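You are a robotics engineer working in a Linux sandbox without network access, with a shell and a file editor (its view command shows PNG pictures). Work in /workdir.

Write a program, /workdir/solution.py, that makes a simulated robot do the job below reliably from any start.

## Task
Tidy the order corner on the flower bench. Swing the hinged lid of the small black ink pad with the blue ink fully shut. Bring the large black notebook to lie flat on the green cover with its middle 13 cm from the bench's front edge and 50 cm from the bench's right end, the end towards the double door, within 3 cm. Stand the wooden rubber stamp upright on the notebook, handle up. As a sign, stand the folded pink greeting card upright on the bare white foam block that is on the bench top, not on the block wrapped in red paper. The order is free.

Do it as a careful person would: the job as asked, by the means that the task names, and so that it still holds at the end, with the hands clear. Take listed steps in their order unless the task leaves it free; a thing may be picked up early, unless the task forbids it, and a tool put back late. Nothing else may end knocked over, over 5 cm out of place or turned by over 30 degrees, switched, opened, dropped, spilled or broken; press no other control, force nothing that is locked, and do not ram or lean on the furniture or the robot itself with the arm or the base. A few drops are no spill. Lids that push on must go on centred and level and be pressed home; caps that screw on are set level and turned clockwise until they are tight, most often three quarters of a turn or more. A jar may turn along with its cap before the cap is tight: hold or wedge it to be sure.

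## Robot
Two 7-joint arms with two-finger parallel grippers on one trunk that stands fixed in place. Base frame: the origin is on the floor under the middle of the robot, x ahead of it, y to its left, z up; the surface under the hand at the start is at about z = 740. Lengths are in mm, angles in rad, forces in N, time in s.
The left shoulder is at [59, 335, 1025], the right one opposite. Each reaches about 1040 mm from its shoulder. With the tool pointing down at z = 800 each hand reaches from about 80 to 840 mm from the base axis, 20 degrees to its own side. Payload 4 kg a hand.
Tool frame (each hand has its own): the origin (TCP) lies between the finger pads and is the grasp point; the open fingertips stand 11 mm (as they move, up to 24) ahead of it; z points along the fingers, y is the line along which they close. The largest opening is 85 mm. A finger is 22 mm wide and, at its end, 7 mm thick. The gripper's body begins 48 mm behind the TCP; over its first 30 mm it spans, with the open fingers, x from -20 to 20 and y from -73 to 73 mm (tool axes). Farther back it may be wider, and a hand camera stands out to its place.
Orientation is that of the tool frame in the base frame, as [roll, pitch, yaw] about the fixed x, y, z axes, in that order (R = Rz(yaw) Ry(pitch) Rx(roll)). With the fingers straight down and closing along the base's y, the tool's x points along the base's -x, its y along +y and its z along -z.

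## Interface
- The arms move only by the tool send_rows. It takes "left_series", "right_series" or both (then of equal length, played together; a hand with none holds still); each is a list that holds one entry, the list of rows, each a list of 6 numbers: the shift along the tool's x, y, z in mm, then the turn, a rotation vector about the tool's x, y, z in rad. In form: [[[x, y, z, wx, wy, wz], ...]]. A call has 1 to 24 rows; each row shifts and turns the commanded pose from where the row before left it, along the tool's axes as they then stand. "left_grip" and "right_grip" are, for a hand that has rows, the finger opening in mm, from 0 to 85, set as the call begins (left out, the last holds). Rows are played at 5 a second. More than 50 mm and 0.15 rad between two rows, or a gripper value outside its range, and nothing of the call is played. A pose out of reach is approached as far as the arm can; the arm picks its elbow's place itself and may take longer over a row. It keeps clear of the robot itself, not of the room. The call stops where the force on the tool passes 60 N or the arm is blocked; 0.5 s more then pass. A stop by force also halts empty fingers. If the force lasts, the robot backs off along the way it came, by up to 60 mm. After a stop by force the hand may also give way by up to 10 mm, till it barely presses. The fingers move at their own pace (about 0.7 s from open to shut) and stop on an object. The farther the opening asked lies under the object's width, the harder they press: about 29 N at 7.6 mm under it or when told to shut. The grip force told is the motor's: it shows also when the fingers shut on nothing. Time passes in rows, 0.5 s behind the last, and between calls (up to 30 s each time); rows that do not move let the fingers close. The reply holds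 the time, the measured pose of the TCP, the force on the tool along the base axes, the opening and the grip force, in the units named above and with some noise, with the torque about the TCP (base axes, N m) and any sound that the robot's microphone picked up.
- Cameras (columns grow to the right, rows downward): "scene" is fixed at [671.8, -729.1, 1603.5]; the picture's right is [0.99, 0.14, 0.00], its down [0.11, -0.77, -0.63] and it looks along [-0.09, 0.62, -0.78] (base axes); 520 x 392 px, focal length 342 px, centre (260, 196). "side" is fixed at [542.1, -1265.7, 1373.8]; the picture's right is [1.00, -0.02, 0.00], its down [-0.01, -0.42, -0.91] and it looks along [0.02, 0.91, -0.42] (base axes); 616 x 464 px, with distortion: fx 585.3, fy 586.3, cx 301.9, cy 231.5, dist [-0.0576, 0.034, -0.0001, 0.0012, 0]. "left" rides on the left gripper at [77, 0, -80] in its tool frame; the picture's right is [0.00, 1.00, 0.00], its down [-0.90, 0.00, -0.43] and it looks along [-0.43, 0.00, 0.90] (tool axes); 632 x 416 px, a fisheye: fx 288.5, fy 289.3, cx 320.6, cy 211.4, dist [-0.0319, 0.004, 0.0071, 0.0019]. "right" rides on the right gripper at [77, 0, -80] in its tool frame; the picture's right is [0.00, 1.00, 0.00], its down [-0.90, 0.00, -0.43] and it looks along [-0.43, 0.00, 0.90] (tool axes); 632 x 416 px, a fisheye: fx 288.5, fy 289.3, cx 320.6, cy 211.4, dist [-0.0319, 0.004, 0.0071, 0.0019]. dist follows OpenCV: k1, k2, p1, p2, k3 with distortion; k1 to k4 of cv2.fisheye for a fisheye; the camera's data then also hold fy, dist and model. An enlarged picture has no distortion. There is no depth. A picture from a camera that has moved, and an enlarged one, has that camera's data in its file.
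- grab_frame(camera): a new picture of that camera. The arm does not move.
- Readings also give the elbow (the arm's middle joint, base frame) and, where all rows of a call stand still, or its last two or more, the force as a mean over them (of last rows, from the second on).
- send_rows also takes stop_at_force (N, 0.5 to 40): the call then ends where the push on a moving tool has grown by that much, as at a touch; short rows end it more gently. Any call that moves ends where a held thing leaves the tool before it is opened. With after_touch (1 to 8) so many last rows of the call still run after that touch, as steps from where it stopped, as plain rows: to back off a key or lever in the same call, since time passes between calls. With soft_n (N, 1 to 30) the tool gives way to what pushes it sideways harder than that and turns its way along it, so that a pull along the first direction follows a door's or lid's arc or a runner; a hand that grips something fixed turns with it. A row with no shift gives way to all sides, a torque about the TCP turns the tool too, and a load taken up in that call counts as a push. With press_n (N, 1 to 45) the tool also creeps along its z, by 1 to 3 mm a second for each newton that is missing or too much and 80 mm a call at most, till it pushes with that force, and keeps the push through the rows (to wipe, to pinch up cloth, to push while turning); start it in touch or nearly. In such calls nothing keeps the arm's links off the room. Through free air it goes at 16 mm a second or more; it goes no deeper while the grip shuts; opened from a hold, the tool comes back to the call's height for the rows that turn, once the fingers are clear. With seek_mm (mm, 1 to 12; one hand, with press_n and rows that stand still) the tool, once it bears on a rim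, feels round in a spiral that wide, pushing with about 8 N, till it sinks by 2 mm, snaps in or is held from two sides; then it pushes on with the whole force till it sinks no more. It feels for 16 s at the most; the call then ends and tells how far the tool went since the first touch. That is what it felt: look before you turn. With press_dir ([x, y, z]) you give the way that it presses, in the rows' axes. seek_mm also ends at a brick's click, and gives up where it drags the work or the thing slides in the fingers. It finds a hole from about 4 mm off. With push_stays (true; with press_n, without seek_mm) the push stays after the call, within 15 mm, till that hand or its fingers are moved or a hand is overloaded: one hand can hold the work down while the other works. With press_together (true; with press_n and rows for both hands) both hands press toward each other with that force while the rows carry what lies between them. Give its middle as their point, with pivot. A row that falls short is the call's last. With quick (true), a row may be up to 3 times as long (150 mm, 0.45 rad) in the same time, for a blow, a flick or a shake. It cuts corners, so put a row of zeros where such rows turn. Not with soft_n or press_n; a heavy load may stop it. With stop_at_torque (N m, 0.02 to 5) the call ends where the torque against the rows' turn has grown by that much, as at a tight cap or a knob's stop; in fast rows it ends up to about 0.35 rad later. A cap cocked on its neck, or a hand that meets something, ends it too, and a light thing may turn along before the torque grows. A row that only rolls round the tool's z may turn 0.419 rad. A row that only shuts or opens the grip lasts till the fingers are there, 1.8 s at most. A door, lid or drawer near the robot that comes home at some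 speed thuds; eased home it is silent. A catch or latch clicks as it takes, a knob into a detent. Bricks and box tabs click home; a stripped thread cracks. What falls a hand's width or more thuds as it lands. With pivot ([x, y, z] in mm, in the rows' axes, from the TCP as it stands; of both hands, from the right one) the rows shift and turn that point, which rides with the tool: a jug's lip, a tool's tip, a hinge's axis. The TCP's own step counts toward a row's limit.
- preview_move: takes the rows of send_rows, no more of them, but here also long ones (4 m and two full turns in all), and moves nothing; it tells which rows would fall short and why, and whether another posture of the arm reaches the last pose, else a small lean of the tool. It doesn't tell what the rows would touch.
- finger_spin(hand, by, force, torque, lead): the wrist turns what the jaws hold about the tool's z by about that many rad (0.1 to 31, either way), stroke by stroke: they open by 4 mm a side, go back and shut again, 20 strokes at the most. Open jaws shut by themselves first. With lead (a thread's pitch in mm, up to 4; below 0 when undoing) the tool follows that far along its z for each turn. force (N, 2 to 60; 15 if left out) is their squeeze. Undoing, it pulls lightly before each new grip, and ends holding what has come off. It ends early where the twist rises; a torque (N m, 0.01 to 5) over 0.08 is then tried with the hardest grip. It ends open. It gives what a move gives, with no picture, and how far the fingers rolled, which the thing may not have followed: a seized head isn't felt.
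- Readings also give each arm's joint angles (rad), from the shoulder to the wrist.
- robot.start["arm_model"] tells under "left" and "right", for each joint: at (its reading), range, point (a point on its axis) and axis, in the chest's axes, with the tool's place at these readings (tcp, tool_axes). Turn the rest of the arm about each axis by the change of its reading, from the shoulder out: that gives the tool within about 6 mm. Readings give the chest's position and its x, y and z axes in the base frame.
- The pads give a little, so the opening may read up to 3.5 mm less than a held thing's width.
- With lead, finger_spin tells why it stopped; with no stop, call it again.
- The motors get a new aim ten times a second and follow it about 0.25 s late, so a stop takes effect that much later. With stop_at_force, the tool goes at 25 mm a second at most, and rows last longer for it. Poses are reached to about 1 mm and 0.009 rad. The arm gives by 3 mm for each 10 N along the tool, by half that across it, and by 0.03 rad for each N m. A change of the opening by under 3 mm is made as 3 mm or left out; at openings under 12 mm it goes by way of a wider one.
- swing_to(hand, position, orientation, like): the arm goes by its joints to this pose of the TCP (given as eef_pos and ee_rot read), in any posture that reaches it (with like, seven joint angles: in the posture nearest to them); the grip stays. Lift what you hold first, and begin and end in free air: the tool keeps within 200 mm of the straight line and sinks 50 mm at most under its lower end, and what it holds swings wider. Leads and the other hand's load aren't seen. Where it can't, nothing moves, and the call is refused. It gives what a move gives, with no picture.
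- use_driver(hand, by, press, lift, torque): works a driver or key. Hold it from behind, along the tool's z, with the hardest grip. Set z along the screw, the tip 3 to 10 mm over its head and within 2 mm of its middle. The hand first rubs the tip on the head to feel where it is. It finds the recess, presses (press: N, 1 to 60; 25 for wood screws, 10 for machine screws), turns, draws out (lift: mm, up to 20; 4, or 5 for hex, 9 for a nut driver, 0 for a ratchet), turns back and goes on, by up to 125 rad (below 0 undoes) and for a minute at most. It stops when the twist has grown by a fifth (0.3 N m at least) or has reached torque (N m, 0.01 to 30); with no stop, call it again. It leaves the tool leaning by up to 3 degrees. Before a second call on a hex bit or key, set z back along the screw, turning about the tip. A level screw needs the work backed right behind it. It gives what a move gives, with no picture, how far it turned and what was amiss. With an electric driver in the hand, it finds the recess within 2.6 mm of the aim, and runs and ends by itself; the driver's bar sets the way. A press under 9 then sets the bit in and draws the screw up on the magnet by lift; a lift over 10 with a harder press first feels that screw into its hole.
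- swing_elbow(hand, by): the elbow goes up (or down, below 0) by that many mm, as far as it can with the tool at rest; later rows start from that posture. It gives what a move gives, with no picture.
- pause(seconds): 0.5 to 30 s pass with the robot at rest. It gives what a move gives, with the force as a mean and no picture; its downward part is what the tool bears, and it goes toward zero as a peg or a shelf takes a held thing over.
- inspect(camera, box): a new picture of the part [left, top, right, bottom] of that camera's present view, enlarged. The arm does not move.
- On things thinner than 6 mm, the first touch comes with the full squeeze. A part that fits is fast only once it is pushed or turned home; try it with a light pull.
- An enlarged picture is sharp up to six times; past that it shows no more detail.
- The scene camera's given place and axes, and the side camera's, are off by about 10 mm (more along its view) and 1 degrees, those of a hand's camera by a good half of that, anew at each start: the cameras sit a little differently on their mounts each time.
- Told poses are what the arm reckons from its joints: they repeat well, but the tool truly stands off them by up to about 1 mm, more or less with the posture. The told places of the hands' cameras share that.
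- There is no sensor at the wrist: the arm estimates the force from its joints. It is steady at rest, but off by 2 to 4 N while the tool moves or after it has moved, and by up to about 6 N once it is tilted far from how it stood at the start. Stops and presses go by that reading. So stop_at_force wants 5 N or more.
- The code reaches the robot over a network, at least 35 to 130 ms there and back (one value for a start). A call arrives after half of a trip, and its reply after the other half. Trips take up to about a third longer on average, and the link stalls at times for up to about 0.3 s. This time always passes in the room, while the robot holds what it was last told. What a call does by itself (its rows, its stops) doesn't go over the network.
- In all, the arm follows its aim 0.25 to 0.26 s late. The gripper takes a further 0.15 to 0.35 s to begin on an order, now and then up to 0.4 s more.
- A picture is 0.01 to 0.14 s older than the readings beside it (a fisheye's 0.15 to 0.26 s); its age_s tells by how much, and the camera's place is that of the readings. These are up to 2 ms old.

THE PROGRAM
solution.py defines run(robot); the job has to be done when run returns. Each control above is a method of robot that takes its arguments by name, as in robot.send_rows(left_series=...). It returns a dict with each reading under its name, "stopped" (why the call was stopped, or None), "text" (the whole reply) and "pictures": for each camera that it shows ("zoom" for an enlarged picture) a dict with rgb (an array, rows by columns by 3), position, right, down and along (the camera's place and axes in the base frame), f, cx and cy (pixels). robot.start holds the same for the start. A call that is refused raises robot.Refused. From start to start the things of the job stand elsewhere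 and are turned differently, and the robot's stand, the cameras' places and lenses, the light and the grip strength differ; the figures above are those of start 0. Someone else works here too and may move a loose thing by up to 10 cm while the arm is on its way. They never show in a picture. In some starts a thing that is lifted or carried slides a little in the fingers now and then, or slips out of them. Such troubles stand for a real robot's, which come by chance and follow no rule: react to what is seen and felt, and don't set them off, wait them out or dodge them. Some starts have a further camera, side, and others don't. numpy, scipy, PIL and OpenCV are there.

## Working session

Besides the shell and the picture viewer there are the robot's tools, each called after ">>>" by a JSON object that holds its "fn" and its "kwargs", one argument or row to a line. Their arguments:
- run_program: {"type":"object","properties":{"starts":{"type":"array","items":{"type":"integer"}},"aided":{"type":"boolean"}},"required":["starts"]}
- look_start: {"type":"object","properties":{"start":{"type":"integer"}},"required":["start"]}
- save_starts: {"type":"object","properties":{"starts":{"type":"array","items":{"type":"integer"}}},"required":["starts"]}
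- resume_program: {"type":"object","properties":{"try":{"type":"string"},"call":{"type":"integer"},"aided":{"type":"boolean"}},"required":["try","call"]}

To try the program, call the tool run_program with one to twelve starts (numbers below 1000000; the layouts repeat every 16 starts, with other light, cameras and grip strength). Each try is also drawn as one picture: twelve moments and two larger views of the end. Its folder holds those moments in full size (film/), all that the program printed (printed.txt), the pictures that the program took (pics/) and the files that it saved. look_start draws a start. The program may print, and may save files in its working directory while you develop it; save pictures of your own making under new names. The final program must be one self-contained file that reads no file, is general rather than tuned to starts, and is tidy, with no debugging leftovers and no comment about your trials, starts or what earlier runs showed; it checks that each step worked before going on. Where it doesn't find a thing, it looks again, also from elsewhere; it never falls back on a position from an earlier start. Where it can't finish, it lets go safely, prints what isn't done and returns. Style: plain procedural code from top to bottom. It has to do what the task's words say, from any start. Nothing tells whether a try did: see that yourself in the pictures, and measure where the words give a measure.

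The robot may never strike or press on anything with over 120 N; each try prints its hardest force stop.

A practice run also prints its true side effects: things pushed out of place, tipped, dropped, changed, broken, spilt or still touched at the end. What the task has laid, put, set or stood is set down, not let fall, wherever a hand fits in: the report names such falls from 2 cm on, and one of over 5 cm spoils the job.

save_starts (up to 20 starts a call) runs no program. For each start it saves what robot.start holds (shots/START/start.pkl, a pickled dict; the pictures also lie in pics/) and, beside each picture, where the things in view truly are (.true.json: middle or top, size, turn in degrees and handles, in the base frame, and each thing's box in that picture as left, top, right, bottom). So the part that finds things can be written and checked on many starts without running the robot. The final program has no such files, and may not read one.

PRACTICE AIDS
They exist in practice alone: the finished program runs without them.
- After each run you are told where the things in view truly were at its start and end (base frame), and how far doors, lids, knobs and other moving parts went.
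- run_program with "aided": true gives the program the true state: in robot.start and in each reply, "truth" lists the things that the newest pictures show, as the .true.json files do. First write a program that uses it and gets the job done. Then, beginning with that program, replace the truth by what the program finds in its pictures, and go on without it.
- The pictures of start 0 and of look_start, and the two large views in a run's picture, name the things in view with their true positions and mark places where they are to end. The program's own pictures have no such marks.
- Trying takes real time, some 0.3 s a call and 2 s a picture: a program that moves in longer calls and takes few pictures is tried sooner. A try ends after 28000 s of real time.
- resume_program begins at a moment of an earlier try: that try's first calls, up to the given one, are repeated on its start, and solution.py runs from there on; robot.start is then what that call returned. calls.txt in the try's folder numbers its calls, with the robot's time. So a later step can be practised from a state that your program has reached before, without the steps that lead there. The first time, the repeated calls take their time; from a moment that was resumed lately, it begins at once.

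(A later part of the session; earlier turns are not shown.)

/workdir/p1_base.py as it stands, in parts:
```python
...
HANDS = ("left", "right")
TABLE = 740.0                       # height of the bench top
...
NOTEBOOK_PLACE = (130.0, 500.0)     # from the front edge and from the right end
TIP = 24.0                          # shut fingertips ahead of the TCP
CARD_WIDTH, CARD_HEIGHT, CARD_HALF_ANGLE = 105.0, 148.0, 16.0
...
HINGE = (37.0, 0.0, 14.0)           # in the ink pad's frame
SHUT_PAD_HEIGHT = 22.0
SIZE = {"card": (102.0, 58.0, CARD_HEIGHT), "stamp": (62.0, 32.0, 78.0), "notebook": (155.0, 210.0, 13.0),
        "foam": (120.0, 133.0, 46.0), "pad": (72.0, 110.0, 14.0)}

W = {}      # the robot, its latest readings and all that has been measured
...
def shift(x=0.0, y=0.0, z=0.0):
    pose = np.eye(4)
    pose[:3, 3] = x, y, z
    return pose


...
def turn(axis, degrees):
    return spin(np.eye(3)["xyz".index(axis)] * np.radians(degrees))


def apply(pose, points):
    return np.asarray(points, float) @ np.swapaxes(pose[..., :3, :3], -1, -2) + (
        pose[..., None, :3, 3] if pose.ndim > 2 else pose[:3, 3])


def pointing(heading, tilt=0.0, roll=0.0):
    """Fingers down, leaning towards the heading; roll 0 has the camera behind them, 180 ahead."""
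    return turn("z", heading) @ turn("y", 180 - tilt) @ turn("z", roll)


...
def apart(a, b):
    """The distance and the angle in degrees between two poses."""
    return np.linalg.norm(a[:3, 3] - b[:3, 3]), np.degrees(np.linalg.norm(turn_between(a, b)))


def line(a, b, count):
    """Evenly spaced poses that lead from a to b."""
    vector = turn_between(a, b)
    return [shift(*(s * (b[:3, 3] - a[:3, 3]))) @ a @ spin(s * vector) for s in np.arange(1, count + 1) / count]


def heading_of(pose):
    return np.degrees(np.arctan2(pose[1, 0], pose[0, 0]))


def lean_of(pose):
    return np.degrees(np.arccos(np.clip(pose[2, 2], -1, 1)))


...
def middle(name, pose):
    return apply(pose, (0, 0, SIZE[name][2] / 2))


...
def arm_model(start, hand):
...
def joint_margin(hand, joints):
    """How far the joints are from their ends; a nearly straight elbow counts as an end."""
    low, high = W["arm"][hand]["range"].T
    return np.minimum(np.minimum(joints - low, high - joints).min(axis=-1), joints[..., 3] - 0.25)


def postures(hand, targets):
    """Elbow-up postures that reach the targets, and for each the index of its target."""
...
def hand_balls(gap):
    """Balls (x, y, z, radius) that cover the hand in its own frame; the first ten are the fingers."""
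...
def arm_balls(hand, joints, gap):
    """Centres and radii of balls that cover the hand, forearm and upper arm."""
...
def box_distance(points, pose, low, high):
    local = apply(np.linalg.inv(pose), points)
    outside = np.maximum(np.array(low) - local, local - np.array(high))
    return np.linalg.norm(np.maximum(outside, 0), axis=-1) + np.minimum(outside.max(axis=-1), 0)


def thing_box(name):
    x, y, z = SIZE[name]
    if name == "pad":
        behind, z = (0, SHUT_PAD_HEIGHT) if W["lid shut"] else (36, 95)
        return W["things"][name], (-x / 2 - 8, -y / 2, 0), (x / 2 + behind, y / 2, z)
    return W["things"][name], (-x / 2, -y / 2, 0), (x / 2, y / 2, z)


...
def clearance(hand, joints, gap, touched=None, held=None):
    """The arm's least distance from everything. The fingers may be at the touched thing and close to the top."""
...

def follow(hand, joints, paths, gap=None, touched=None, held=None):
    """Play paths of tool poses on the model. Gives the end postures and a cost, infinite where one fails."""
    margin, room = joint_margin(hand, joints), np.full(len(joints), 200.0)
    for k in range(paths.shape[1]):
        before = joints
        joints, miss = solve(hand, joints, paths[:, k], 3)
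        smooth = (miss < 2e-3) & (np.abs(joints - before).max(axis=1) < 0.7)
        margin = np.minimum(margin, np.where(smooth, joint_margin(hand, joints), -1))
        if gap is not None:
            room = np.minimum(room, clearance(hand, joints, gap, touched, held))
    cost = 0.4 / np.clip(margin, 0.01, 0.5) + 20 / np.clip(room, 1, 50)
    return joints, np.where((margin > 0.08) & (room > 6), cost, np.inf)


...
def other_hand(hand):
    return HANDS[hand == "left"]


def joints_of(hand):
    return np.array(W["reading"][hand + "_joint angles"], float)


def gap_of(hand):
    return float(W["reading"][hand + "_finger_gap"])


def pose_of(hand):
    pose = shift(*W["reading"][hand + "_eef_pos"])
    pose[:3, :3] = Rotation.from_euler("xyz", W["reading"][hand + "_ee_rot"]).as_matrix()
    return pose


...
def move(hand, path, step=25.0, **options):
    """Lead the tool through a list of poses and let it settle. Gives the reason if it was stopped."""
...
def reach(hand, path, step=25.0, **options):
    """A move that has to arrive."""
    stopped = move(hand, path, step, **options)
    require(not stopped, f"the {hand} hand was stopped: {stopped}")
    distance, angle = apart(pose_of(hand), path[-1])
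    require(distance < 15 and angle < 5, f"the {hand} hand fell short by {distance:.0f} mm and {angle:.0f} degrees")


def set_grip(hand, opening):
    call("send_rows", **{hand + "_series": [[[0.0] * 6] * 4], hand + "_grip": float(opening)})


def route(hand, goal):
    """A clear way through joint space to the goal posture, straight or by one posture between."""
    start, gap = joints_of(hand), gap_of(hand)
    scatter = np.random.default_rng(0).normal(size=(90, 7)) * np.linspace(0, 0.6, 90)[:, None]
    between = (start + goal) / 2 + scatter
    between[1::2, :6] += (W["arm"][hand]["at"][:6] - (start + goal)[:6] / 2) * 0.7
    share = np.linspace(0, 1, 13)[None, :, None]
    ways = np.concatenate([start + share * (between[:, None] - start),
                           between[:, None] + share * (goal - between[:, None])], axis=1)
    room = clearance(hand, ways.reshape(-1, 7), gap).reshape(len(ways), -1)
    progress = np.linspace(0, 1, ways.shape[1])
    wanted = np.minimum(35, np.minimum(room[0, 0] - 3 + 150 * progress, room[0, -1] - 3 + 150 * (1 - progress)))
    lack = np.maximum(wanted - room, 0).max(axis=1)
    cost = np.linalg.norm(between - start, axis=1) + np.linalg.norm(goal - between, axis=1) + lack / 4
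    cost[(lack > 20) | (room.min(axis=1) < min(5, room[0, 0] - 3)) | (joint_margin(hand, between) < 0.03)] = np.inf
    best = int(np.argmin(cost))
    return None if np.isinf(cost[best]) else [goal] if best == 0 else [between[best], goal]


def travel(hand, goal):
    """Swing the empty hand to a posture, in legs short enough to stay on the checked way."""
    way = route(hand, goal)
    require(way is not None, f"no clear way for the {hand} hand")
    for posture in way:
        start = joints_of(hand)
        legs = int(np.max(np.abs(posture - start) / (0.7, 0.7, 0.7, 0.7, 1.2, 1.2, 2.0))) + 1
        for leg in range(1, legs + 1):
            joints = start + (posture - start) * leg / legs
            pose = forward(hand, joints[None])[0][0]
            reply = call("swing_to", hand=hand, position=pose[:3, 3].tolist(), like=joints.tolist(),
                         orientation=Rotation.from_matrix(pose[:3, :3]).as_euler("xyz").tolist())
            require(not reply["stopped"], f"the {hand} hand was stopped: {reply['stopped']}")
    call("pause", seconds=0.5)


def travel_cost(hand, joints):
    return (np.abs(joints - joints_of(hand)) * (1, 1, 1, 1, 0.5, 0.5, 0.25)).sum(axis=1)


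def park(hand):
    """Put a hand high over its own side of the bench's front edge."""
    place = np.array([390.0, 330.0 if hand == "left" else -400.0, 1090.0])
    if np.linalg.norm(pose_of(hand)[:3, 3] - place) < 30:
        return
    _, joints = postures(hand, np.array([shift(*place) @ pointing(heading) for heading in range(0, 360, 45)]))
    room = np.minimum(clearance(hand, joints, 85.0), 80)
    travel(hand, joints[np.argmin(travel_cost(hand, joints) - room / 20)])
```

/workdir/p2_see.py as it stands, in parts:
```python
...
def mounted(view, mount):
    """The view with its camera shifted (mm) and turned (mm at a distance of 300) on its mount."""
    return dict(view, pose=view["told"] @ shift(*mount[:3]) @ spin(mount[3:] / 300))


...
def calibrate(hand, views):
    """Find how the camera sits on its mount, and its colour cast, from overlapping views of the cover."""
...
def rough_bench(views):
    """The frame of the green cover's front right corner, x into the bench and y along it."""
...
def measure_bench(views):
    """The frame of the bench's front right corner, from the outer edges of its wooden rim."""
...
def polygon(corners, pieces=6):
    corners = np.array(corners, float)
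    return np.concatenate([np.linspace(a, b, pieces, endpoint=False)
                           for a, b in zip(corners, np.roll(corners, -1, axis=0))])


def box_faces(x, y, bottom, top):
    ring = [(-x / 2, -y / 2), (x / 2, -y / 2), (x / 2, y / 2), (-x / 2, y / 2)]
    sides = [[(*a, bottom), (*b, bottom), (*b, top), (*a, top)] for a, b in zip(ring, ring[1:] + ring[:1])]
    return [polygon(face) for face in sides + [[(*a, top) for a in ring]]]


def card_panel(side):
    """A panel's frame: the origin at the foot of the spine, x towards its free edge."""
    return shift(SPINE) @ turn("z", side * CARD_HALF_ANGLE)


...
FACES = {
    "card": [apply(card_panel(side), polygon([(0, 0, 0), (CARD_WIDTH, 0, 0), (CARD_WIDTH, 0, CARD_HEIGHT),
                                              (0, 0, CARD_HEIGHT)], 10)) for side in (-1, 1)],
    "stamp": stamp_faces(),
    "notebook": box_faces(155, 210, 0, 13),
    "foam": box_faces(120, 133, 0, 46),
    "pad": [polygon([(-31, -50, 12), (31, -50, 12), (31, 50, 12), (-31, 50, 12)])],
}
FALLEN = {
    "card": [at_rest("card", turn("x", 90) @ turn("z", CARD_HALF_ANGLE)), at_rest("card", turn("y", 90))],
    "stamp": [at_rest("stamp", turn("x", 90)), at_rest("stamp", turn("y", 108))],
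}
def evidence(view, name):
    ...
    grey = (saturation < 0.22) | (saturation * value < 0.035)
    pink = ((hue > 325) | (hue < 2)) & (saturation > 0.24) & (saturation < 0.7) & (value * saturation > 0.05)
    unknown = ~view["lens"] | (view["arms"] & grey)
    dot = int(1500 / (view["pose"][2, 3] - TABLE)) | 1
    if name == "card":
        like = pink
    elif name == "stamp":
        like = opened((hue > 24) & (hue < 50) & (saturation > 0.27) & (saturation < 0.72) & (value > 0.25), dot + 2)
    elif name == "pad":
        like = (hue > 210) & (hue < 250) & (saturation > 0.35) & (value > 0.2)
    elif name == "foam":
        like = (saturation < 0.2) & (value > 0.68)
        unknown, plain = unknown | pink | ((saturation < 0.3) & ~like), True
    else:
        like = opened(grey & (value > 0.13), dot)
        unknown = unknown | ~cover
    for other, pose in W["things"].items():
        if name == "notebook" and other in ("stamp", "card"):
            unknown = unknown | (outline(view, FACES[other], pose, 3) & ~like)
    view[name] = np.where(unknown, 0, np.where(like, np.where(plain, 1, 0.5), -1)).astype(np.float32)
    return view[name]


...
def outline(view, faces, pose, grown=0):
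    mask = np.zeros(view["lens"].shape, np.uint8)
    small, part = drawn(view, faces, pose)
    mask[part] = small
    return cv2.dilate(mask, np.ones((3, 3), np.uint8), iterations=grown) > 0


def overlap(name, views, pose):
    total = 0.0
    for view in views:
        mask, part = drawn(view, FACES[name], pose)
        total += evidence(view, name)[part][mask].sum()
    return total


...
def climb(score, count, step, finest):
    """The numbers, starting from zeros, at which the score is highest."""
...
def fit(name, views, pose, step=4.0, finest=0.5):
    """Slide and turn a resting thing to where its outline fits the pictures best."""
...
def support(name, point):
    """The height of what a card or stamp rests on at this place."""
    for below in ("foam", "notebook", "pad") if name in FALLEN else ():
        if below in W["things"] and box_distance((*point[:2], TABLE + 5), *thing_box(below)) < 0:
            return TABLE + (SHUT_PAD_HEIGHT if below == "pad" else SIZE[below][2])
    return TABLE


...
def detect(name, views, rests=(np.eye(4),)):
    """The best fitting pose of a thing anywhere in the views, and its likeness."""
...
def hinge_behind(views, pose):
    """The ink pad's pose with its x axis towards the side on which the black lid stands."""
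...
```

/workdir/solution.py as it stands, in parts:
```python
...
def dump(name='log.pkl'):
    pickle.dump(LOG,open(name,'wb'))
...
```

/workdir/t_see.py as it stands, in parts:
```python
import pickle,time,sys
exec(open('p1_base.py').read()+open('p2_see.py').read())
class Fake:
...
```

View /workdir/start0/pics/000_scene.png

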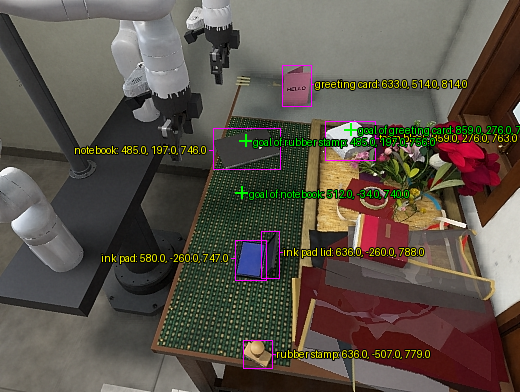

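```bash
cd /workdir; python3 - <<'EOF'
import re
s=open('p1_base.py').read()
s=s.replace('''SHUT_PAD_HEIGHT = 22.0
SIZE = {"card": (102.0, 58.0, CARD_HEIGHT), "stamp": (62.0, 32.0, 78.0), "notebook": (155.0, 210.0, 13.0),
        "foam": (120.0, 133.0, 46.0), "pad": (72.0, 110.0, 14.0)}
''','''LID_SWEEP = [(63, 52), (-22, 50), (-37, 42), (-47, 28), (-52, 16)]  # fingertips behind and above the hinge
SIZE = {"card": (102.0, 58.0, CARD_HEIGHT), "stamp": (62.0, 32.0, 78.0), "notebook": (155.0, 210.0, 13.0),
        "foam": (120.0, 133.0, 46.0), "pad": (72.0, 110.0, 22.0), "ink": (62.0, 100.0, 14.0)}
OPENING = {"card": 16.0, "stamp": 60.0, "notebook": 0.0, "pad": 0.0}
HOLD = {"card": (0.5, 3.0), "stamp": (24.0, 36.0)}      # finger gaps of a good grip
SAFE_HEIGHT = TABLE + CARD_HEIGHT + 27
GOOD_FIT = 0.75
''')
s=s.replace('''    if name == "pad":
        behind, z = (0, SHUT_PAD_HEIGHT) if W["lid shut"] else (36, 95)
        return W["things"][name], (-x / 2 - 8, -y / 2, 0), (x / 2 + behind, y / 2, z)
    return''','''    if name == "pad" and W["lid"] == "open":
        return W["things"][name], (-x / 2 - 8, -y / 2, 0), (x / 2 + 36, y / 2, 95)
    return''')
s=s.replace('''def follow(hand''','''def headroom(hand, joints, gap):
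    """How far the arm is above the height that loose things reach, wherever they stand."""
    centres, radii = arm_balls(hand, joints, gap)
    return (centres[..., 2] - radii).min(axis=1) - TABLE - CARD_HEIGHT


def raised(pose):
    """The tool pose, lifted until the whole hand is at the safe height."""
    balls = hand_balls(0)
    return shift(z=max(0, SAFE_HEIGHT - (apply(pose, balls[:, :3])[:, 2] - balls[:, 3]).min())) @ pose


def follow(hand''')
s=s.replace('''    room = clearance(hand, ways.reshape(-1, 7), gap).reshape(len(ways), -1)
''','''    room = np.minimum(clearance(hand, ways.reshape(-1, 7), gap),
                      headroom(hand, ways.reshape(-1, 7), gap) + 15).reshape(len(ways), -1)
''')
s=s.replace('''def travel(hand, goal):
    """Swing the empty hand to a posture, in legs short enough to stay on the checked way."""
    way = route(hand, goal)
    require(way is not None, f"no clear way for the {hand} hand")
''','''def travel(hand, goals, costs):
    """Swing the empty hand to the cheapest posture that has a clear way. Gives that posture's index."""
    costs = costs + 0.2 * (np.abs(goals - joints_of(hand)) * (1, 1, 1, 1, 0.5, 0.5, 0.25)).sum(axis=1)
    costs = costs + W["dice"].uniform(0, 0.3 * W["troubles"], len(costs))
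    way = None
    for best in np.argsort(costs)[:min(20, np.isfinite(costs).sum())]:
        way = route(hand, goals[best])
        if way:
            break
    require(way, f"no clear way for the {hand} hand")
''')
s=s[:s.index('    call("pause", seconds=0.5)\n')]+'''    call("pause", seconds=0.5)
    return best


def place_hand(hand, poses, costs=0.0):
    """Bring the empty hand to one of these poses in free air."""
    poses = np.array(poses)
    index, joints = postures(hand, poses)
    require(len(index), f"the {hand} hand does not reach there")
    room = np.minimum(clearance(hand, joints, gap_of(hand)), headroom(hand, joints, gap_of(hand)) + 15)
    costs = (costs + np.zeros(len(poses)))[index] + 0.2 / np.minimum(joint_margin(hand, joints), 0.5)
    travel(hand, joints, np.where(room > 30, costs + 60 / np.clip(room, 30, 90), np.inf))


def park(hand):
    """Put a hand high over its own side of the bench's front edge."""
    place = shift(390, 330 if hand == "left" else -400, 1090)
    if apart(pose_of(hand), place)[0] > 30:
        place_hand(hand, [place @ pointing(heading) for heading in range(0, 360, 45)])
'''
open('p1_base.py','w').write(s)
s=open('p2_see.py').read()
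s=s.replace('''    "pad": [polygon([(-31, -50, 12)''','''    "pad": box_faces(72, 110, 0, 22),
    "ink": [polygon([(-31, -50, 12)''')
s=s.replace('''    elif name == "pad":
        like = (hue > 210)''','''    elif name == "ink":
        like = (hue > 210)''')
s=s.replace('''            return TABLE + (SHUT_PAD_HEIGHT if below == "pad" else SIZE[below][2])''','''            return TABLE + SIZE[below][2]''')
s=s.replace('''        if name == "notebook" and other in ("stamp", "card"):''','''        if name in ("notebook", "pad") and other in ("stamp", "card"):''')
open('p2_see.py','w').write(s)
EOF
cat > p3_jobs.py <<'EOF'


def right_way_up(views, pose):
    """A fallen card's pose, turned end for end if need be: the greeting is on the panel at -y."""
    def lettering(card, side):
        panel, dark, seen = card @ card_panel(side), 0, 0
        middle_part = [polygon([(18, 0, 35), (87, 0, 35), (87, 0, 113), (18, 0, 113)])]
        for view in views:
            towards = view["pose"][:3, 3] - apply(panel, (52, 0, 74))
            if side * panel[:3, 1] @ towards > 0.35 * np.linalg.norm(towards):
                red = view["rgb"][outline(view, middle_part, panel) & ~view["arms"] & view["lens"], 0]
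                dark, seen = dark + (red < 0.7 * np.median(np.r_[red, 0])).sum(), seen + len(red)
        return dark / seen - 0.008 if seen > 200 else 0.0

    flipped = pose @ shift(z=CARD_HEIGHT) @ turn("x", 180)
    return pose if lettering(pose, -1) >= lettering(pose, 1) else flipped


# ---------------------------------------------------------------- looking

def guise(name):
    """An open ink pad is known by its ink."""
    return "ink" if name == "pad" and W["lid"] == "open" else name


def still_there(name, views):
    """Refit a thing at its last place. False if it is no longer there."""
    before = W["things"][name]
    pose = fit(guise(name), views, before)
    distance, angle = apart(before, pose)
    if distance > 20 or angle > 12 or likeness(guise(name), views, pose) < GOOD_FIT:
        return False
    W["things"][name] = pose
    return True


def recognise(name, views):
    """Fit a thing anywhere in the views, also fallen over, and note where it is."""
    pose, alike = detect("ink" if name == "pad" else name, views)
    if name == "pad" and alike >= GOOD_FIT:
        pose, W["lid"] = hinge_behind(views, pose), "open"
    elif name == "pad" and name in W["things"]:
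        pose, alike = detect(name, views)
        if alike >= GOOD_FIT:
            pose = min((pose, pose @ turn("z", 180)), key=lambda pad: apart(pad, W["things"][name])[1])
            W["lid"] = "shut" if W["lid"] == "shut" else "down"
    elif name in FALLEN and alike < 0.95:
        fallen, fallen_alike = detect(name, views, FALLEN[name])
        if fallen_alike > alike + 0.03:
            pose, alike = right_way_up(views, fallen) if name == "card" else fallen, fallen_alike
    if alike >= GOOD_FIT:
        W["things"][name] = pose
    return alike >= GOOD_FIT


def survey():
    """Calibrate both hand cameras over the cover, then measure the bench and find the things."""
    W["bench"] = rough_bench([picture(hand) for hand in HANDS])
    tour = [(146, 0, 240, 0, 0), (106, 60, 260, 0, -20), (126, 0, 220, 110, 0), (80, -40, 205, 170, 0),
            (160, 50, 210, 60, -10), (110, -40, 230, 220, 0), (140, -60, 210, 20, -15), (110, 70, 220, 140, -10)]
    views = {}
    for hand, length, inwards in (("right", 220, 1), ("left", 690, -1)):
        views[hand] = []
        for depth, aside, height, heading, tilt in tour:
            place = W["bench"] @ shift(depth, length + inwards * aside, height)
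            place_hand(hand, [place @ shift(z=up) @ pointing(heading, tilt) for up in (0, 25)], np.array([0, 2]))
            views[hand].append(picture(hand))
            if len(views[hand]) >= 4 and calibrate(hand, views[hand]):
                break
        require(hand in W["gain"], f"the {hand} camera could not be calibrated")
        views[hand] = [mounted(view, W["mount"][hand]) for view in views[hand]]
    W["bench"] = measure_bench(views["right"] + views["left"])
    for name in ("foam", "pad", "notebook", "stamp", "card"):
        for hand in HANDS[::-1] if name in ("pad", "stamp") else HANDS:
            if recognise(name, views[hand][:4]):
                break


def nearer_hand(point):
    """The free hand on this point's side."""
    return other_hand(W["at work"]) if W["at work"] else HANDS[int(point[1] < -110)]


def look_at(point, earlier=()):
    """A picture of a point, taken from another side than the earlier ones."""
    hand = nearer_hand(point)
    poses = [raised(shift(*point) @ pointing(heading, tilt, roll) @ shift(z=-distance))
             for heading in range(0, 360, 30) for tilt, roll, distance in
             ((0, 0, 230), (25, 0, 230), (35, 180, 230), (50, 180, 330))]
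    cameras = np.array([apply(pose, (77, 0, -80)) for pose in poses])
    costs = np.linalg.norm(cameras - point, axis=1) / 150
    for view in earlier:
        costs += np.maximum(0, 300 - np.linalg.norm(cameras - view["pose"][:3, 3], axis=1)) / 50
    place_hand(hand, poses, costs)
    return picture(hand)


def watch(hand, point):
    """Have the idle hand look at a point from its own side, well out of the other's way."""
    inwards = -1 if hand == "left" else 1
    poses = [raised(shift(*point) @ pointing(inwards * heading, tilt, roll) @ shift(z=-distance))
             for heading in (45, 60, 75, 90) for tilt, roll in ((55, 180), (65, 180), (50, 0)) for distance in (420, 480)]
    place_hand(hand, poses, np.array([abs(pose[1, 3] - point[1]) < 280 for pose in poses]) * 2.0)


def find(name):
    """A thing's pose: seen at its last place, or from other sides, or in a search along the bench."""
    views = []
    if name in W["things"]:
        place = middle(name, W["things"][name])
        for _ in range(4):
            views.append(look_at(place, views))
            if still_there(name, views) if len(views) == 1 else recognise(name, views[-2:]):
                return W["things"][name]
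    for depth, length in ((170, 1000), (170, 750), (420, 850), (170, 480), (170, 180)):
        place = apply(W["bench"], (depth, length, 40))
        views = [look_at(place)]
        if recognise(name, views + [look_at(place, views)]):
            return W["things"][name]
    raise RuntimeError(f"the {name} is not to be seen")


def rests_on(name, below):
    """Whether a thing stands upright, well inside the top of another."""
    local = np.linalg.inv(W["things"][below]) @ W["things"][name]
    x, y, z = SIZE[below]
    return lean_of(local) < 5 and abs(local[2, 3] - z) < 6 and max(np.abs(local[:2, 3]) - (x / 2, y / 2)) < -35


# ---------------------------------------------------------------- reaching, carrying and setting down

def fine(path, count):
    return [pose for a, b in zip(path, path[1:]) for pose in line(a, b, count)]


def descent(tool):
    """The way from a safe height to a tool pose, ending along the fingers."""
    return [raised(tool @ shift(z=-130)), tool @ shift(z=-55), tool]


def approach(hand, name, contact):
    """Lead the hand down to a pose given in a thing's frame, looking at the thing twice on the way."""
    W["at work"] = hand
    require(still_there(name, [picture(hand)]), f"the {name} is not where it was")
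    reach(hand, descent(W["things"][name] @ contact)[1:2], 5, stop_at_force=10)
    require(still_there(name, [picture(hand)]), f"the {name} is not where it was")
    reach(hand, descent(W["things"][name] @ contact)[1:], 5, stop_at_force=8)


def back_off(hand):
    away = pose_of(hand) @ shift(z=-80)
    move(hand, [away], 10)
    move(hand, [raised(away)])
    W["at work"] = None


def get_ready(name, plan, watched):
    """Bring the better placed hand to the start of its best way, the other watching. Gives hand and way."""
    first = nearer_hand(W["things"][name][:3, 3]) if name != "card" else "left"
    for hand, watching in ((first, True), (first, False), (other_hand(first), False)):
        if watching:
            watch(other_hand(hand), watched)
        else:
            park(other_hand(hand))
        joints, costs, ways = plan(hand)
        if np.isfinite(costs).any():
            set_grip(hand, OPENING[name])
            return hand, ways[travel(hand, joints, costs)]
    raise RuntimeError(f"no hand can get at the {name}")


def plan_stroke(hand, name, strokes, penalties):
    """Postures, costs and strokes for pushing a thing with shut fingers. Strokes are in its frame."""
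    tools = [[W["things"][name] @ pose for pose in stroke] for stroke in strokes]
    paths = np.array([fine(descent(path[0]) + path[1:], 4) for path in tools])
    index, joints = postures(hand, np.array([descent(path[0])[0] for path in tools]))
    _, costs = follow(hand, joints, paths[index], 0.0, touched=name)
    return joints, costs + np.array(penalties)[index], [strokes[i] for i in index]


def grasps(name):
    """Tool poses in a thing's frame by which it can be held, and a penalty for each."""
    if name == "stamp" and lean_of(W["things"][name]) < 5:
        return [(shift(z=58) @ pointing(heading, tilt), tilt / 20) for heading in range(0, 360, 30) for tilt in (0, 20)]
    if name == "stamp":
        return [(shift(z=61) @ pointing(heading, tilt, roll) @ shift(z=-13), 0.0)
                for heading in range(0, 360, 90) for tilt in (40, 55, 70) for roll in (0, 180)]
    holds = [(180, 25, 82, 14, 0.2), (180, 35, 82, 16, 0.0), (180, 45, 82, 18, 0.0), (180, 60, 84, 22, 0.4),
             (180, 75, 86, 28, 0.8), (180, 90, 86, 35, 1.0), (0, 25, 84, 7, 1.0), (0, 35, 86, 5, 1.3)]
    return [(card_panel(side) @ shift(along, 0, CARD_HEIGHT - depth) @ pointing(heading, tilt, roll),
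             penalty + 0.4 * (roll == 0))
            for side in (-1, 1) for roll in (0, 180) for heading, tilt, along, depth, penalty in holds]


def carry_path(name, start, goal, count=16):
    """Poses of a carried thing, from over its start to over its goal, low above what lies between."""
    centre, corners, path = shift(z=SIZE[name][2] / 2), np.concatenate(FACES[name]), []
    for pose in [start @ centre] + line(start @ centre, goal @ centre, count):
        points = apply(pose @ np.linalg.inv(centre), corners)
        shadow, floor = points * (1, 1, 0) + (0, 0, TABLE), TABLE + 16
        for other in W["things"]:
            frame, low, high = thing_box(other)
            if other != name and box_distance(shadow + (0, 0, frame[2, 3] - TABLE), frame, low, high).min() < 45:
                floor = max(floor, frame[2, 3] + high[2])
        path.append(shift(z=floor + 15 - points[:, 2].min()) @ pose @ np.linalg.inv(centre))
    return path


def standing(name, place, heading):
    return shift(*place) @ turn("z", heading) @ shift(-4 if name == "card" else 0)


def plan_transfer(hand, name, place):
    """Postures, costs and (grasp, final heading) pairs for taking a thing and standing it at a place."""
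    start, gap = W["things"][name], OPENING[name]
    holds, penalties = map(np.array, zip(*grasps(name)))
    descents = [descent(start @ hold) for hold in holds]
    hold, joints = postures(hand, np.array([path[0] for path in descents]))
    gripping, costs = follow(hand, joints, np.array([fine(path, 3) for path in descents])[hold], gap, touched=name)
    headings = heading_of(start) + np.arange(-170, 171, 20)
    goals = [standing(name, place, heading) for heading in headings]
    carries = np.array([carry_path(name, start, goal) + [goal] for goal in goals])
    pick, goal = np.nonzero(np.isfinite(costs)[:, None] & np.ones(len(goals), bool))
    paths = carries[goal] @ holds[hold[pick], None]
    paths = np.concatenate([paths, paths[:, -1:] @ shift(z=-40), paths[:, -1:] @ shift(z=-80)], axis=1)
    possible = np.isfinite(follow(hand, gripping[pick], paths)[1]) if len(pick) else []
    pick, goal, paths = pick[possible], goal[possible], paths[possible]
    if not len(pick):
        return joints[:0], costs[:0], []
    costs = (costs[pick] + follow(hand, gripping[pick], paths, gap, touched=name, held=name)[1]
             + penalties[hold[pick]] + np.abs(headings[goal] - heading_of(start)) / 200)
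    return joints[pick], costs, list(zip(holds[hold[pick]], headings[goal]))


def holds_it(hand, name):
    return HOLD[name][0] < gap_of(hand) < HOLD[name][1]


def hold_now(hand, name, hold, views):
    """The tool's pose in the held thing's frame, which may have slid and swivelled between the pads."""
    tool = pose_of(hand)

    def placed(p):
        return tool @ shift(p[0], 0, p[1]) @ turn("y", p[2]) @ np.linalg.inv(hold)

    require(holds_it(hand, name), f"the {name} is not in the fingers")
    pose = placed(climb(lambda p: overlap(name, views, placed(p)), 3, 4.0, 0.5))
    require(likeness(name, views, pose) > 0.6, f"the {name} is not seen in the fingers")
    W["things"][name] = pose
    return np.linalg.inv(pose) @ tool


def let_go(hand, name, tool):
    """Lower a held thing until it bears or the tool is at this pose, and open the fingers."""
    move(hand, [tool], 2.5, stop_at_force=6)
    set_grip(hand, OPENING[name] + 4)
    W["held"] = None


def top_of(name):
    return apply(W["things"][name], (0, 0, SIZE[name][2]))


def transfer(name, below=None, place=None):
    """Take the card or the stamp and stand it on another thing, or at a place on the bench."""
    place = top_of(below) if below else place
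    hand, (hold, heading) = get_ready(name, lambda side: plan_transfer(side, name, place), place)
    approach(hand, name, hold)
    set_grip(hand, 0)
    W["held"] = name
    require(holds_it(hand, name), f"the fingers did not close well on the {name}")
    hold = np.linalg.inv(W["things"][name]) @ pose_of(hand)
    reach(hand, [carry_path(name, W["things"][name], W["things"][name], 1)[0] @ hold], 6)
    for _ in range(6):
        views = [picture(side) for side in HANDS]
        hold = hold_now(hand, name, hold, views)
        if below and np.linalg.norm((W["things"][name][:3, 3] - place)[:2]) < 30:
            if not still_there(below, views):
                find(below)
            place = top_of(below)
        goal = standing(name, place, heading)
        if np.linalg.norm((W["things"][name] - goal)[:2, 3]) < 12 and lean_of(W["things"][name]) < 8:
            break
        reach(hand, [pose @ hold for pose in carry_path(name, W["things"][name], goal)], 14)
    else:
        raise RuntimeError(f"the {name} does not come to rest over its place")
    reach(hand, [shift(z=10) @ goal @ hold], 5)
    let_go(hand, name, shift(z=-4) @ goal @ hold)
    W["things"][name] = goal
    back_off(hand)


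def withdraw():
    """After a trouble, set down what is still held and draw the working hand back."""
    hand, name = W["at work"], W["held"]
    if hand and name:
        call("pause", seconds=0.5)
        if gap_of(hand) > HOLD[name][0]:
            let_go(hand, name, shift(z=-80) @ pose_of(hand))
        W["held"] = None
    if hand:
        back_off(hand)


# ---------------------------------------------------------------- the jobs: each gives True if it sees its work done

def shut_lid():
    pad = find("pad")
    if W["lid"] == "shut":
        return True
    leans = [(0, 0, 0), (180, 0, 0), (0, 12, 0), (0, 12, 180)]
    strokes = [[shift(*HINGE) @ shift(behind, 0, above) @ pointing(*lean) @ shift(z=-TIP) for behind, above in LID_SWEEP]
               for lean in leans]
    hand, stroke = get_ready("pad", lambda side: plan_stroke(side, "pad", strokes, (0, 1, 1.5, 2)), pad[:3, 3])
    approach(hand, "pad", stroke[0])
    path = [W["things"]["pad"] @ pose for pose in stroke]
    reach(hand, path[1:], 4, stop_at_force=12)
    touched = move(hand, [shift(z=-14) @ path[-1]], 0.7, stop_at_force=6)
    fingertips = apply(pose_of(hand), [(-11, 0, TIP), (11, 0, TIP)])[:, 2].min()
    require(touched and abs(fingertips - TABLE - SIZE["pad"][2]) < 2.5, "the lid was not felt shut")
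    W["lid"] = "shut"
    back_off(hand)
    return False


def stand_card():
    find("foam")
    find("card")
    if rests_on("card", "foam"):
        return True
    transfer("card", "foam")
    return False


def room_beside(name, notebooks):
    """The least distance on the bench top between a thing and the notebook at these poses."""
    if name not in W["things"]:
        return np.inf
    shadow = apply(W["things"][name], np.concatenate(FACES[name])) * (1, 1, 0) + (0, 0, TABLE)
    return min(box_distance(shadow, pose, (-77.5, -105, -200), (77.5, 105, 200)).min() for pose in notebooks)


def lay_notebook():
    notebook = find("notebook")
    asked = apply(W["bench"], (*NOTEBOOK_PLACE, 0))
    goals = [shift(*(asked - notebook[:3, 3])) @ shift(x, y) @ notebook for x, y in ((0, 0), (-3, 8), (-6, 16))]
    goal = max(goals, key=lambda pose: min(room_beside("pad", [pose]), 4))
    loaded = "stamp" in W["things"] and rests_on("stamp", "notebook")
    if apart(notebook, goal)[0] < 7 or loaded and np.linalg.norm(notebook[:3, 3] - asked) < 22:
        return True
    way = [notebook] + line(notebook, goal, 8)
    find("stamp")
    if room_beside("stamp", way) < 6:
        spots = [apply(W["bench"], (depth, length, 0)) for length in (260, 140) for depth in (70, 170, 270)]
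        free = [spot for spot in spots if box_distance(spot, *thing_box("pad")) > 70
                and box_distance(spot, *thing_box("notebook")) > 70]
        transfer("stamp", place=free[0])
        return False
    slide = np.linalg.inv(notebook) @ goal
    leans = [(heading, 0) for heading in range(0, 360, 30)]
    strokes = [[pose @ shift(z=SIZE["notebook"][2] + TIP + 8) @ pointing(*lean) for pose in (np.eye(4), slide)]
               for lean in leans]
    hand, stroke = get_ready("notebook", lambda side: plan_stroke(side, "notebook", strokes, np.zeros(12)), asked)
    approach(hand, "notebook", stroke[0])
    touched = move(hand, [shift(z=-16) @ pose_of(hand)], 2, stop_at_force=6)
    require(touched and abs(pose_of(hand)[2, 3] - TIP - top_of("notebook")[2]) < 5, "the notebook was not felt")
    move(hand, [pose_of(hand)], press_n=12)
    stopped = move(hand, [shift(*(goal - W["things"]["notebook"])[:3, 3]) @ pose_of(hand)], 9, press_n=12)
    W["things"]["notebook"] = shift(*(goal - W["things"]["notebook"])[:3, 3]) @ W["things"]["notebook"]
    require(not stopped, f"the notebook did not slide: {stopped}")
    back_off(hand)
    return False


def stand_stamp():
    if not lay_notebook():
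        return False
    find("stamp")
    if rests_on("stamp", "notebook"):
        return True
    transfer("stamp", "notebook")
    return False


def attempt(step):
    """Run a step; after a trouble, say what it was and get the hands free. Gives the step's answer."""
    for action in (step, withdraw):
        try:
            answer = action()
            return answer if action is step else False
        except (RuntimeError, W["robot"].Refused) as trouble:
            print(f"{action.__name__}: {trouble}")
            W["troubles"] += 1
    return False


def run(robot):
    W.clear()
    W.update({"robot": robot, "reading": dict(robot.start), "things": {}, "lid": "open", "gain": {},
              "arm": {hand: arm_model(robot.start, hand) for hand in HANDS},
              "mount": {hand: np.zeros(6) for hand in HANDS},
              "at work": None, "held": None, "troubles": 0, "dice": np.random.default_rng(0)})
    jobs = {"shut the ink pad's lid": shut_lid, "stand the card on the foam block": stand_card,
            "lay the notebook in its place": lay_notebook, "stand the stamp on the notebook": stand_stamp}
    left = list(jobs)
    if any(attempt(survey) is None for _ in range(3)):
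        for _ in range(4):
            left, untouched = [], True
            for words, job in jobs.items():
                W["troubles"] = 0
                for _ in range(5):
                    if attempt(job):
                        break
                    untouched = False
                else:
                    left.append(words)
            if untouched:
                break
        for hand in HANDS:
            attempt(lambda: park(hand))
    print("Not done: " + "; ".join(left) if left else "All done.")
EOF
cat > p4_dev.py <<'EOF'


# ================= practice logging (not part of the final program)
import pickle as _pk, time as _tm
_LOG = open("trace.txt", "w"); _VIEWS = []; _TRUE = {}; _N = [0]
_NAMES = {"greeting card": "card", "rubber stamp": "stamp", "notebook": "notebook", "foam block": "foam", "ink pad": "pad", "ink pad lid": "lid"}
def _log(*a):
    print("%6.1f #%d" % (W["reading"]["t"], _N[0]), *a, file=_LOG, flush=True)
def _p(pose):
    return "None" if pose is None else "(%.1f %.1f %.1f h%.0f l%.0f)" % (*pose[:3, 3], heading_of(pose), lean_of(pose))
_call = call
def call(control, **a):
    _N[0] += 1
    r = _call(control, **a)
    for t in r.get("truth", []) or []:
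        if t["name"] in _NAMES:
            n = _NAMES[t["name"]]; now = (*np.round(t["centre"]), round(t.get("yaw", 0)), round(t.get("tilt", 0) or 0), t.get("now"))
            if n not in _TRUE or np.abs(np.array(now[:5]) - _TRUE[n][:5]).max() > 1.5:
                _log("     TRUE", n, [float(v) for v in now[:5]], now[5] or ""); _TRUE[n] = now
    if control != "grab_frame":
        h = a.get("hand") or ("left" if "left_series" in a else "right" if "right_series" in a else None)
        ex = [l for l in r["text"].split("\n") if not l.startswith(("left_", "right_", "t:", "chest")) and "joints allow" not in l and l.strip()]
        if h and (control != "swing_to" or ex):
            _log("  ", control, h, len(a.get(h + "_series", [[]])[0]), {k: v for k, v in a.items() if k in ("stop_at_force", "press_n", h + "_grip")}, r[h + "_eef_pos"], "F", r[h + "_ft_force"], "gap", r[h + "_finger_gap"], "STOP " + str(r["stopped"])[:60] if r["stopped"] else "", [e[:110] for e in ex] or "")
    return r
_picture = picture
def picture(hand):
    v = _picture(hand); v["n"] = len(_VIEWS)
    _VIEWS.append({"hand": hand, "rgb": v["rgb"].astype(np.uint8), "told": v["told"], "dist": v["dist"], "focal": v["focal"], "centre": v["centre"], "arms": np.packbits(v["arms"]), "reading": {k: x for k, x in W["reading"].items() if k not in ("pictures", "text")}, "things": dict(W["things"]), "lid": W["lid"]})
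    return v
def _wrap(name, say):
    f = globals()[name]
    def g(*a, **k):
        t0 = _tm.process_time(); r = f(*a, **k); s = say(r, *a, **k)
        if s: _log(name, s, "[%.1fs]" % (_tm.process_time() - t0) if _tm.process_time() - t0 > 1.5 else "")
        return r
    g.__name__ = name; globals()[name] = g
_ids = lambda vs: [v["n"] for v in vs]
_LIKE = [None]
_likeness = likeness
def likeness(name, views, pose):
    r = _likeness(name, views, pose); _LIKE[0] = (r, pose); return r
_wrap("still_there", lambda r, n, vs: f"{n} {_ids(vs)} {r} " + (f"{_LIKE[0][0]:.2f} " if _LIKE[0] else "") + _p(W["things"][n]))
_wrap("detect", lambda r, n, vs, rests=(0,): f"{n} {_ids(vs)} rests{len(rests)} {r[1]:.2f} {_p(r[0])}")
_wrap("calibrate", lambda r, h, vs: f"{h} {r} {W['mount'][h].round(1)}")
_wrap("measure_bench", lambda r, vs: _p(r) + " %.2f" % heading_of(r))
_wrap("rough_bench", lambda r, vs: _p(r))
_wrap("hold_now", lambda r, h, n, hold, vs: f"{n} {_ids(vs)} {_LIKE[0][0]:.2f} {_p(W['things'][n])} slid {(np.linalg.inv(r) @ hold)[:3, 3].round(1)} {apart(r, hold)[1]:.1f}deg")
_wrap("travel", lambda r, h, g, c: f"{h} to {W['reading'][h + '_eef_pos']} q {np.round(joints_of(h), 2).tolist()} cost {c[r]:.1f} of {np.isfinite(c).sum()}")
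_wrap("plan_transfer", lambda r, h, n, p: f"{h} {n} {np.isfinite(r[1]).sum()} ways")
_wrap("get_ready", lambda r, n, p, w: f"{n} {r[0]} " + (f"hold {r[1][0][:3, 3].round(0)} z {r[1][0][:3, 2].round(2)} x {r[1][0][:3, 0].round(2)} heading {r[1][1]:.0f}" if n in HOLD else ""))
_wrap("attempt", lambda r, s: f"{s.__name__} -> {r}")
_require = require
def require(c, trouble):
    if not c: _log("!!!! TROUBLE", trouble, "like %.2f" % _LIKE[0][0] if _LIKE[0] else "")
    _require(c, trouble)
_run = run
def run(robot):
    try:
        _run(robot)
        print("t=%.0f calls=%d pictures=%d" % (W["reading"]["t"], _N[0], len(_VIEWS)))
    finally:
        _pk.dump({"views": _VIEWS, "W": {k: v for k, v in W.items() if k not in ("robot", "reading", "dice")}}, open("views.pkl", "wb"))
EOF
cat > mk.sh <<'EOF'
cd /workdir
if [ "$1" = final ]; then cat p1_base.py p2_see.py p3_jobs.py > solution.py; else cat p1_base.py p2_see.py p3_jobs.py p4_dev.py > solution.py; fi
python3 -m pyflakes solution.py 2>/dev/null | grep -v redefinition; python3 -c "import ast;ast.parse(open('solution.py').read())"; wc -l solution.py
EOF
sh mk.sh; df -h /workdir | tail -1
```

```text
1228 solution.py
/dev/vda        252G  1.6G   80G   2% /
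```

>>> {"fn": "run_program", "kwargs": {
  "starts": [0],
  "aided": true
}}

```text
start 0: the program ran to its end; ended at 817 s after 409 calls; force stops 0; side effects: none; picture: runs/006_start0/film.png
truly, at the start (base frame, mm): ink pad lid middle [636.0, -260.0, 788.0], turned to 110.2 degrees (shut 0.0, open 150.0); notebook middle [485.0, 197.0, 746.0], turned -60.0 degrees; green bench cover top [512.0, -74.0, 740.0], turned -90.0 degrees; rubber stamp middle [636.0, -507.0, 779.0], turned -19.0 degrees; greeting card middle [633.0, 514.0, 814.0], turned 17.0 degrees; foam block middle [859.0, 276.0, 763.0], turned -54.0 degrees; ink pad middle [580.0, -260.0, 747.0], turned 0.0 degrees
truly, at the end (base frame, mm): ink pad lid middle [636.0, -260.0, 788.0], turned to 110.2 degrees (shut 0.0, open 150.0); notebook middle [514.0, -32.0, 746.0], turned -65.0 degrees; green bench cover top [512.0, -74.0, 740.0], turned -90.0 degrees; rubber stamp middle [519.0, -33.0, 792.0], turned -20.0 degrees; greeting card middle [860.0, 285.0, 860.0], turned -12.0 degrees; foam block middle [859.0, 276.0, 763.0], turned -54.0 degrees; ink pad middle [580.0, -260.0, 747.0], turned 0.0 degrees
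truly, parts that move: ink pad lid turns from 0 (shut) to 150 (open) degrees: 110.2 at the start, 110.2 to 110.2 on the way, 110.2 at the end; tool drawer slides from 0 (shut) to 300 (open) mm: 0 at the start, 0 to 0 on the way, 0 at the end; ribbon drawer slides from 0 (shut) to 300 (open) mm: 0 at the start, 0 to 0 on the way, 0 at the end
shut_lid: no hand can get at the pad
shut_lid: no hand can get at the pad
shut_lid: no hand can get at the pad
shut_lid: no hand can get at the pad
shut_lid: no hand can get at the pad
shut_lid: no hand can get at the pad
shut_lid: no hand can get at the pad
shut_lid: no hand can get at the pad
shut_lid: no hand can get at the pad
shut_lid: no hand can get at the pad
shut_lid: no hand can get at the pad
shut_lid: no hand can get at the pad
shut_lid: no hand can get at the pad
shut_lid: no hand can get at the pad
shut_lid: no hand can get at the pad
shut_lid: no hand can get at the pad
shut_lid: no hand can get at the pad
shut_lid: no hand can get at the pad
shut_lid: no hand can get at the pad
shut_lid: no hand can get at the pad
Not done: shut the ink pad's lid
t=817 calls=409 pictures=79
```

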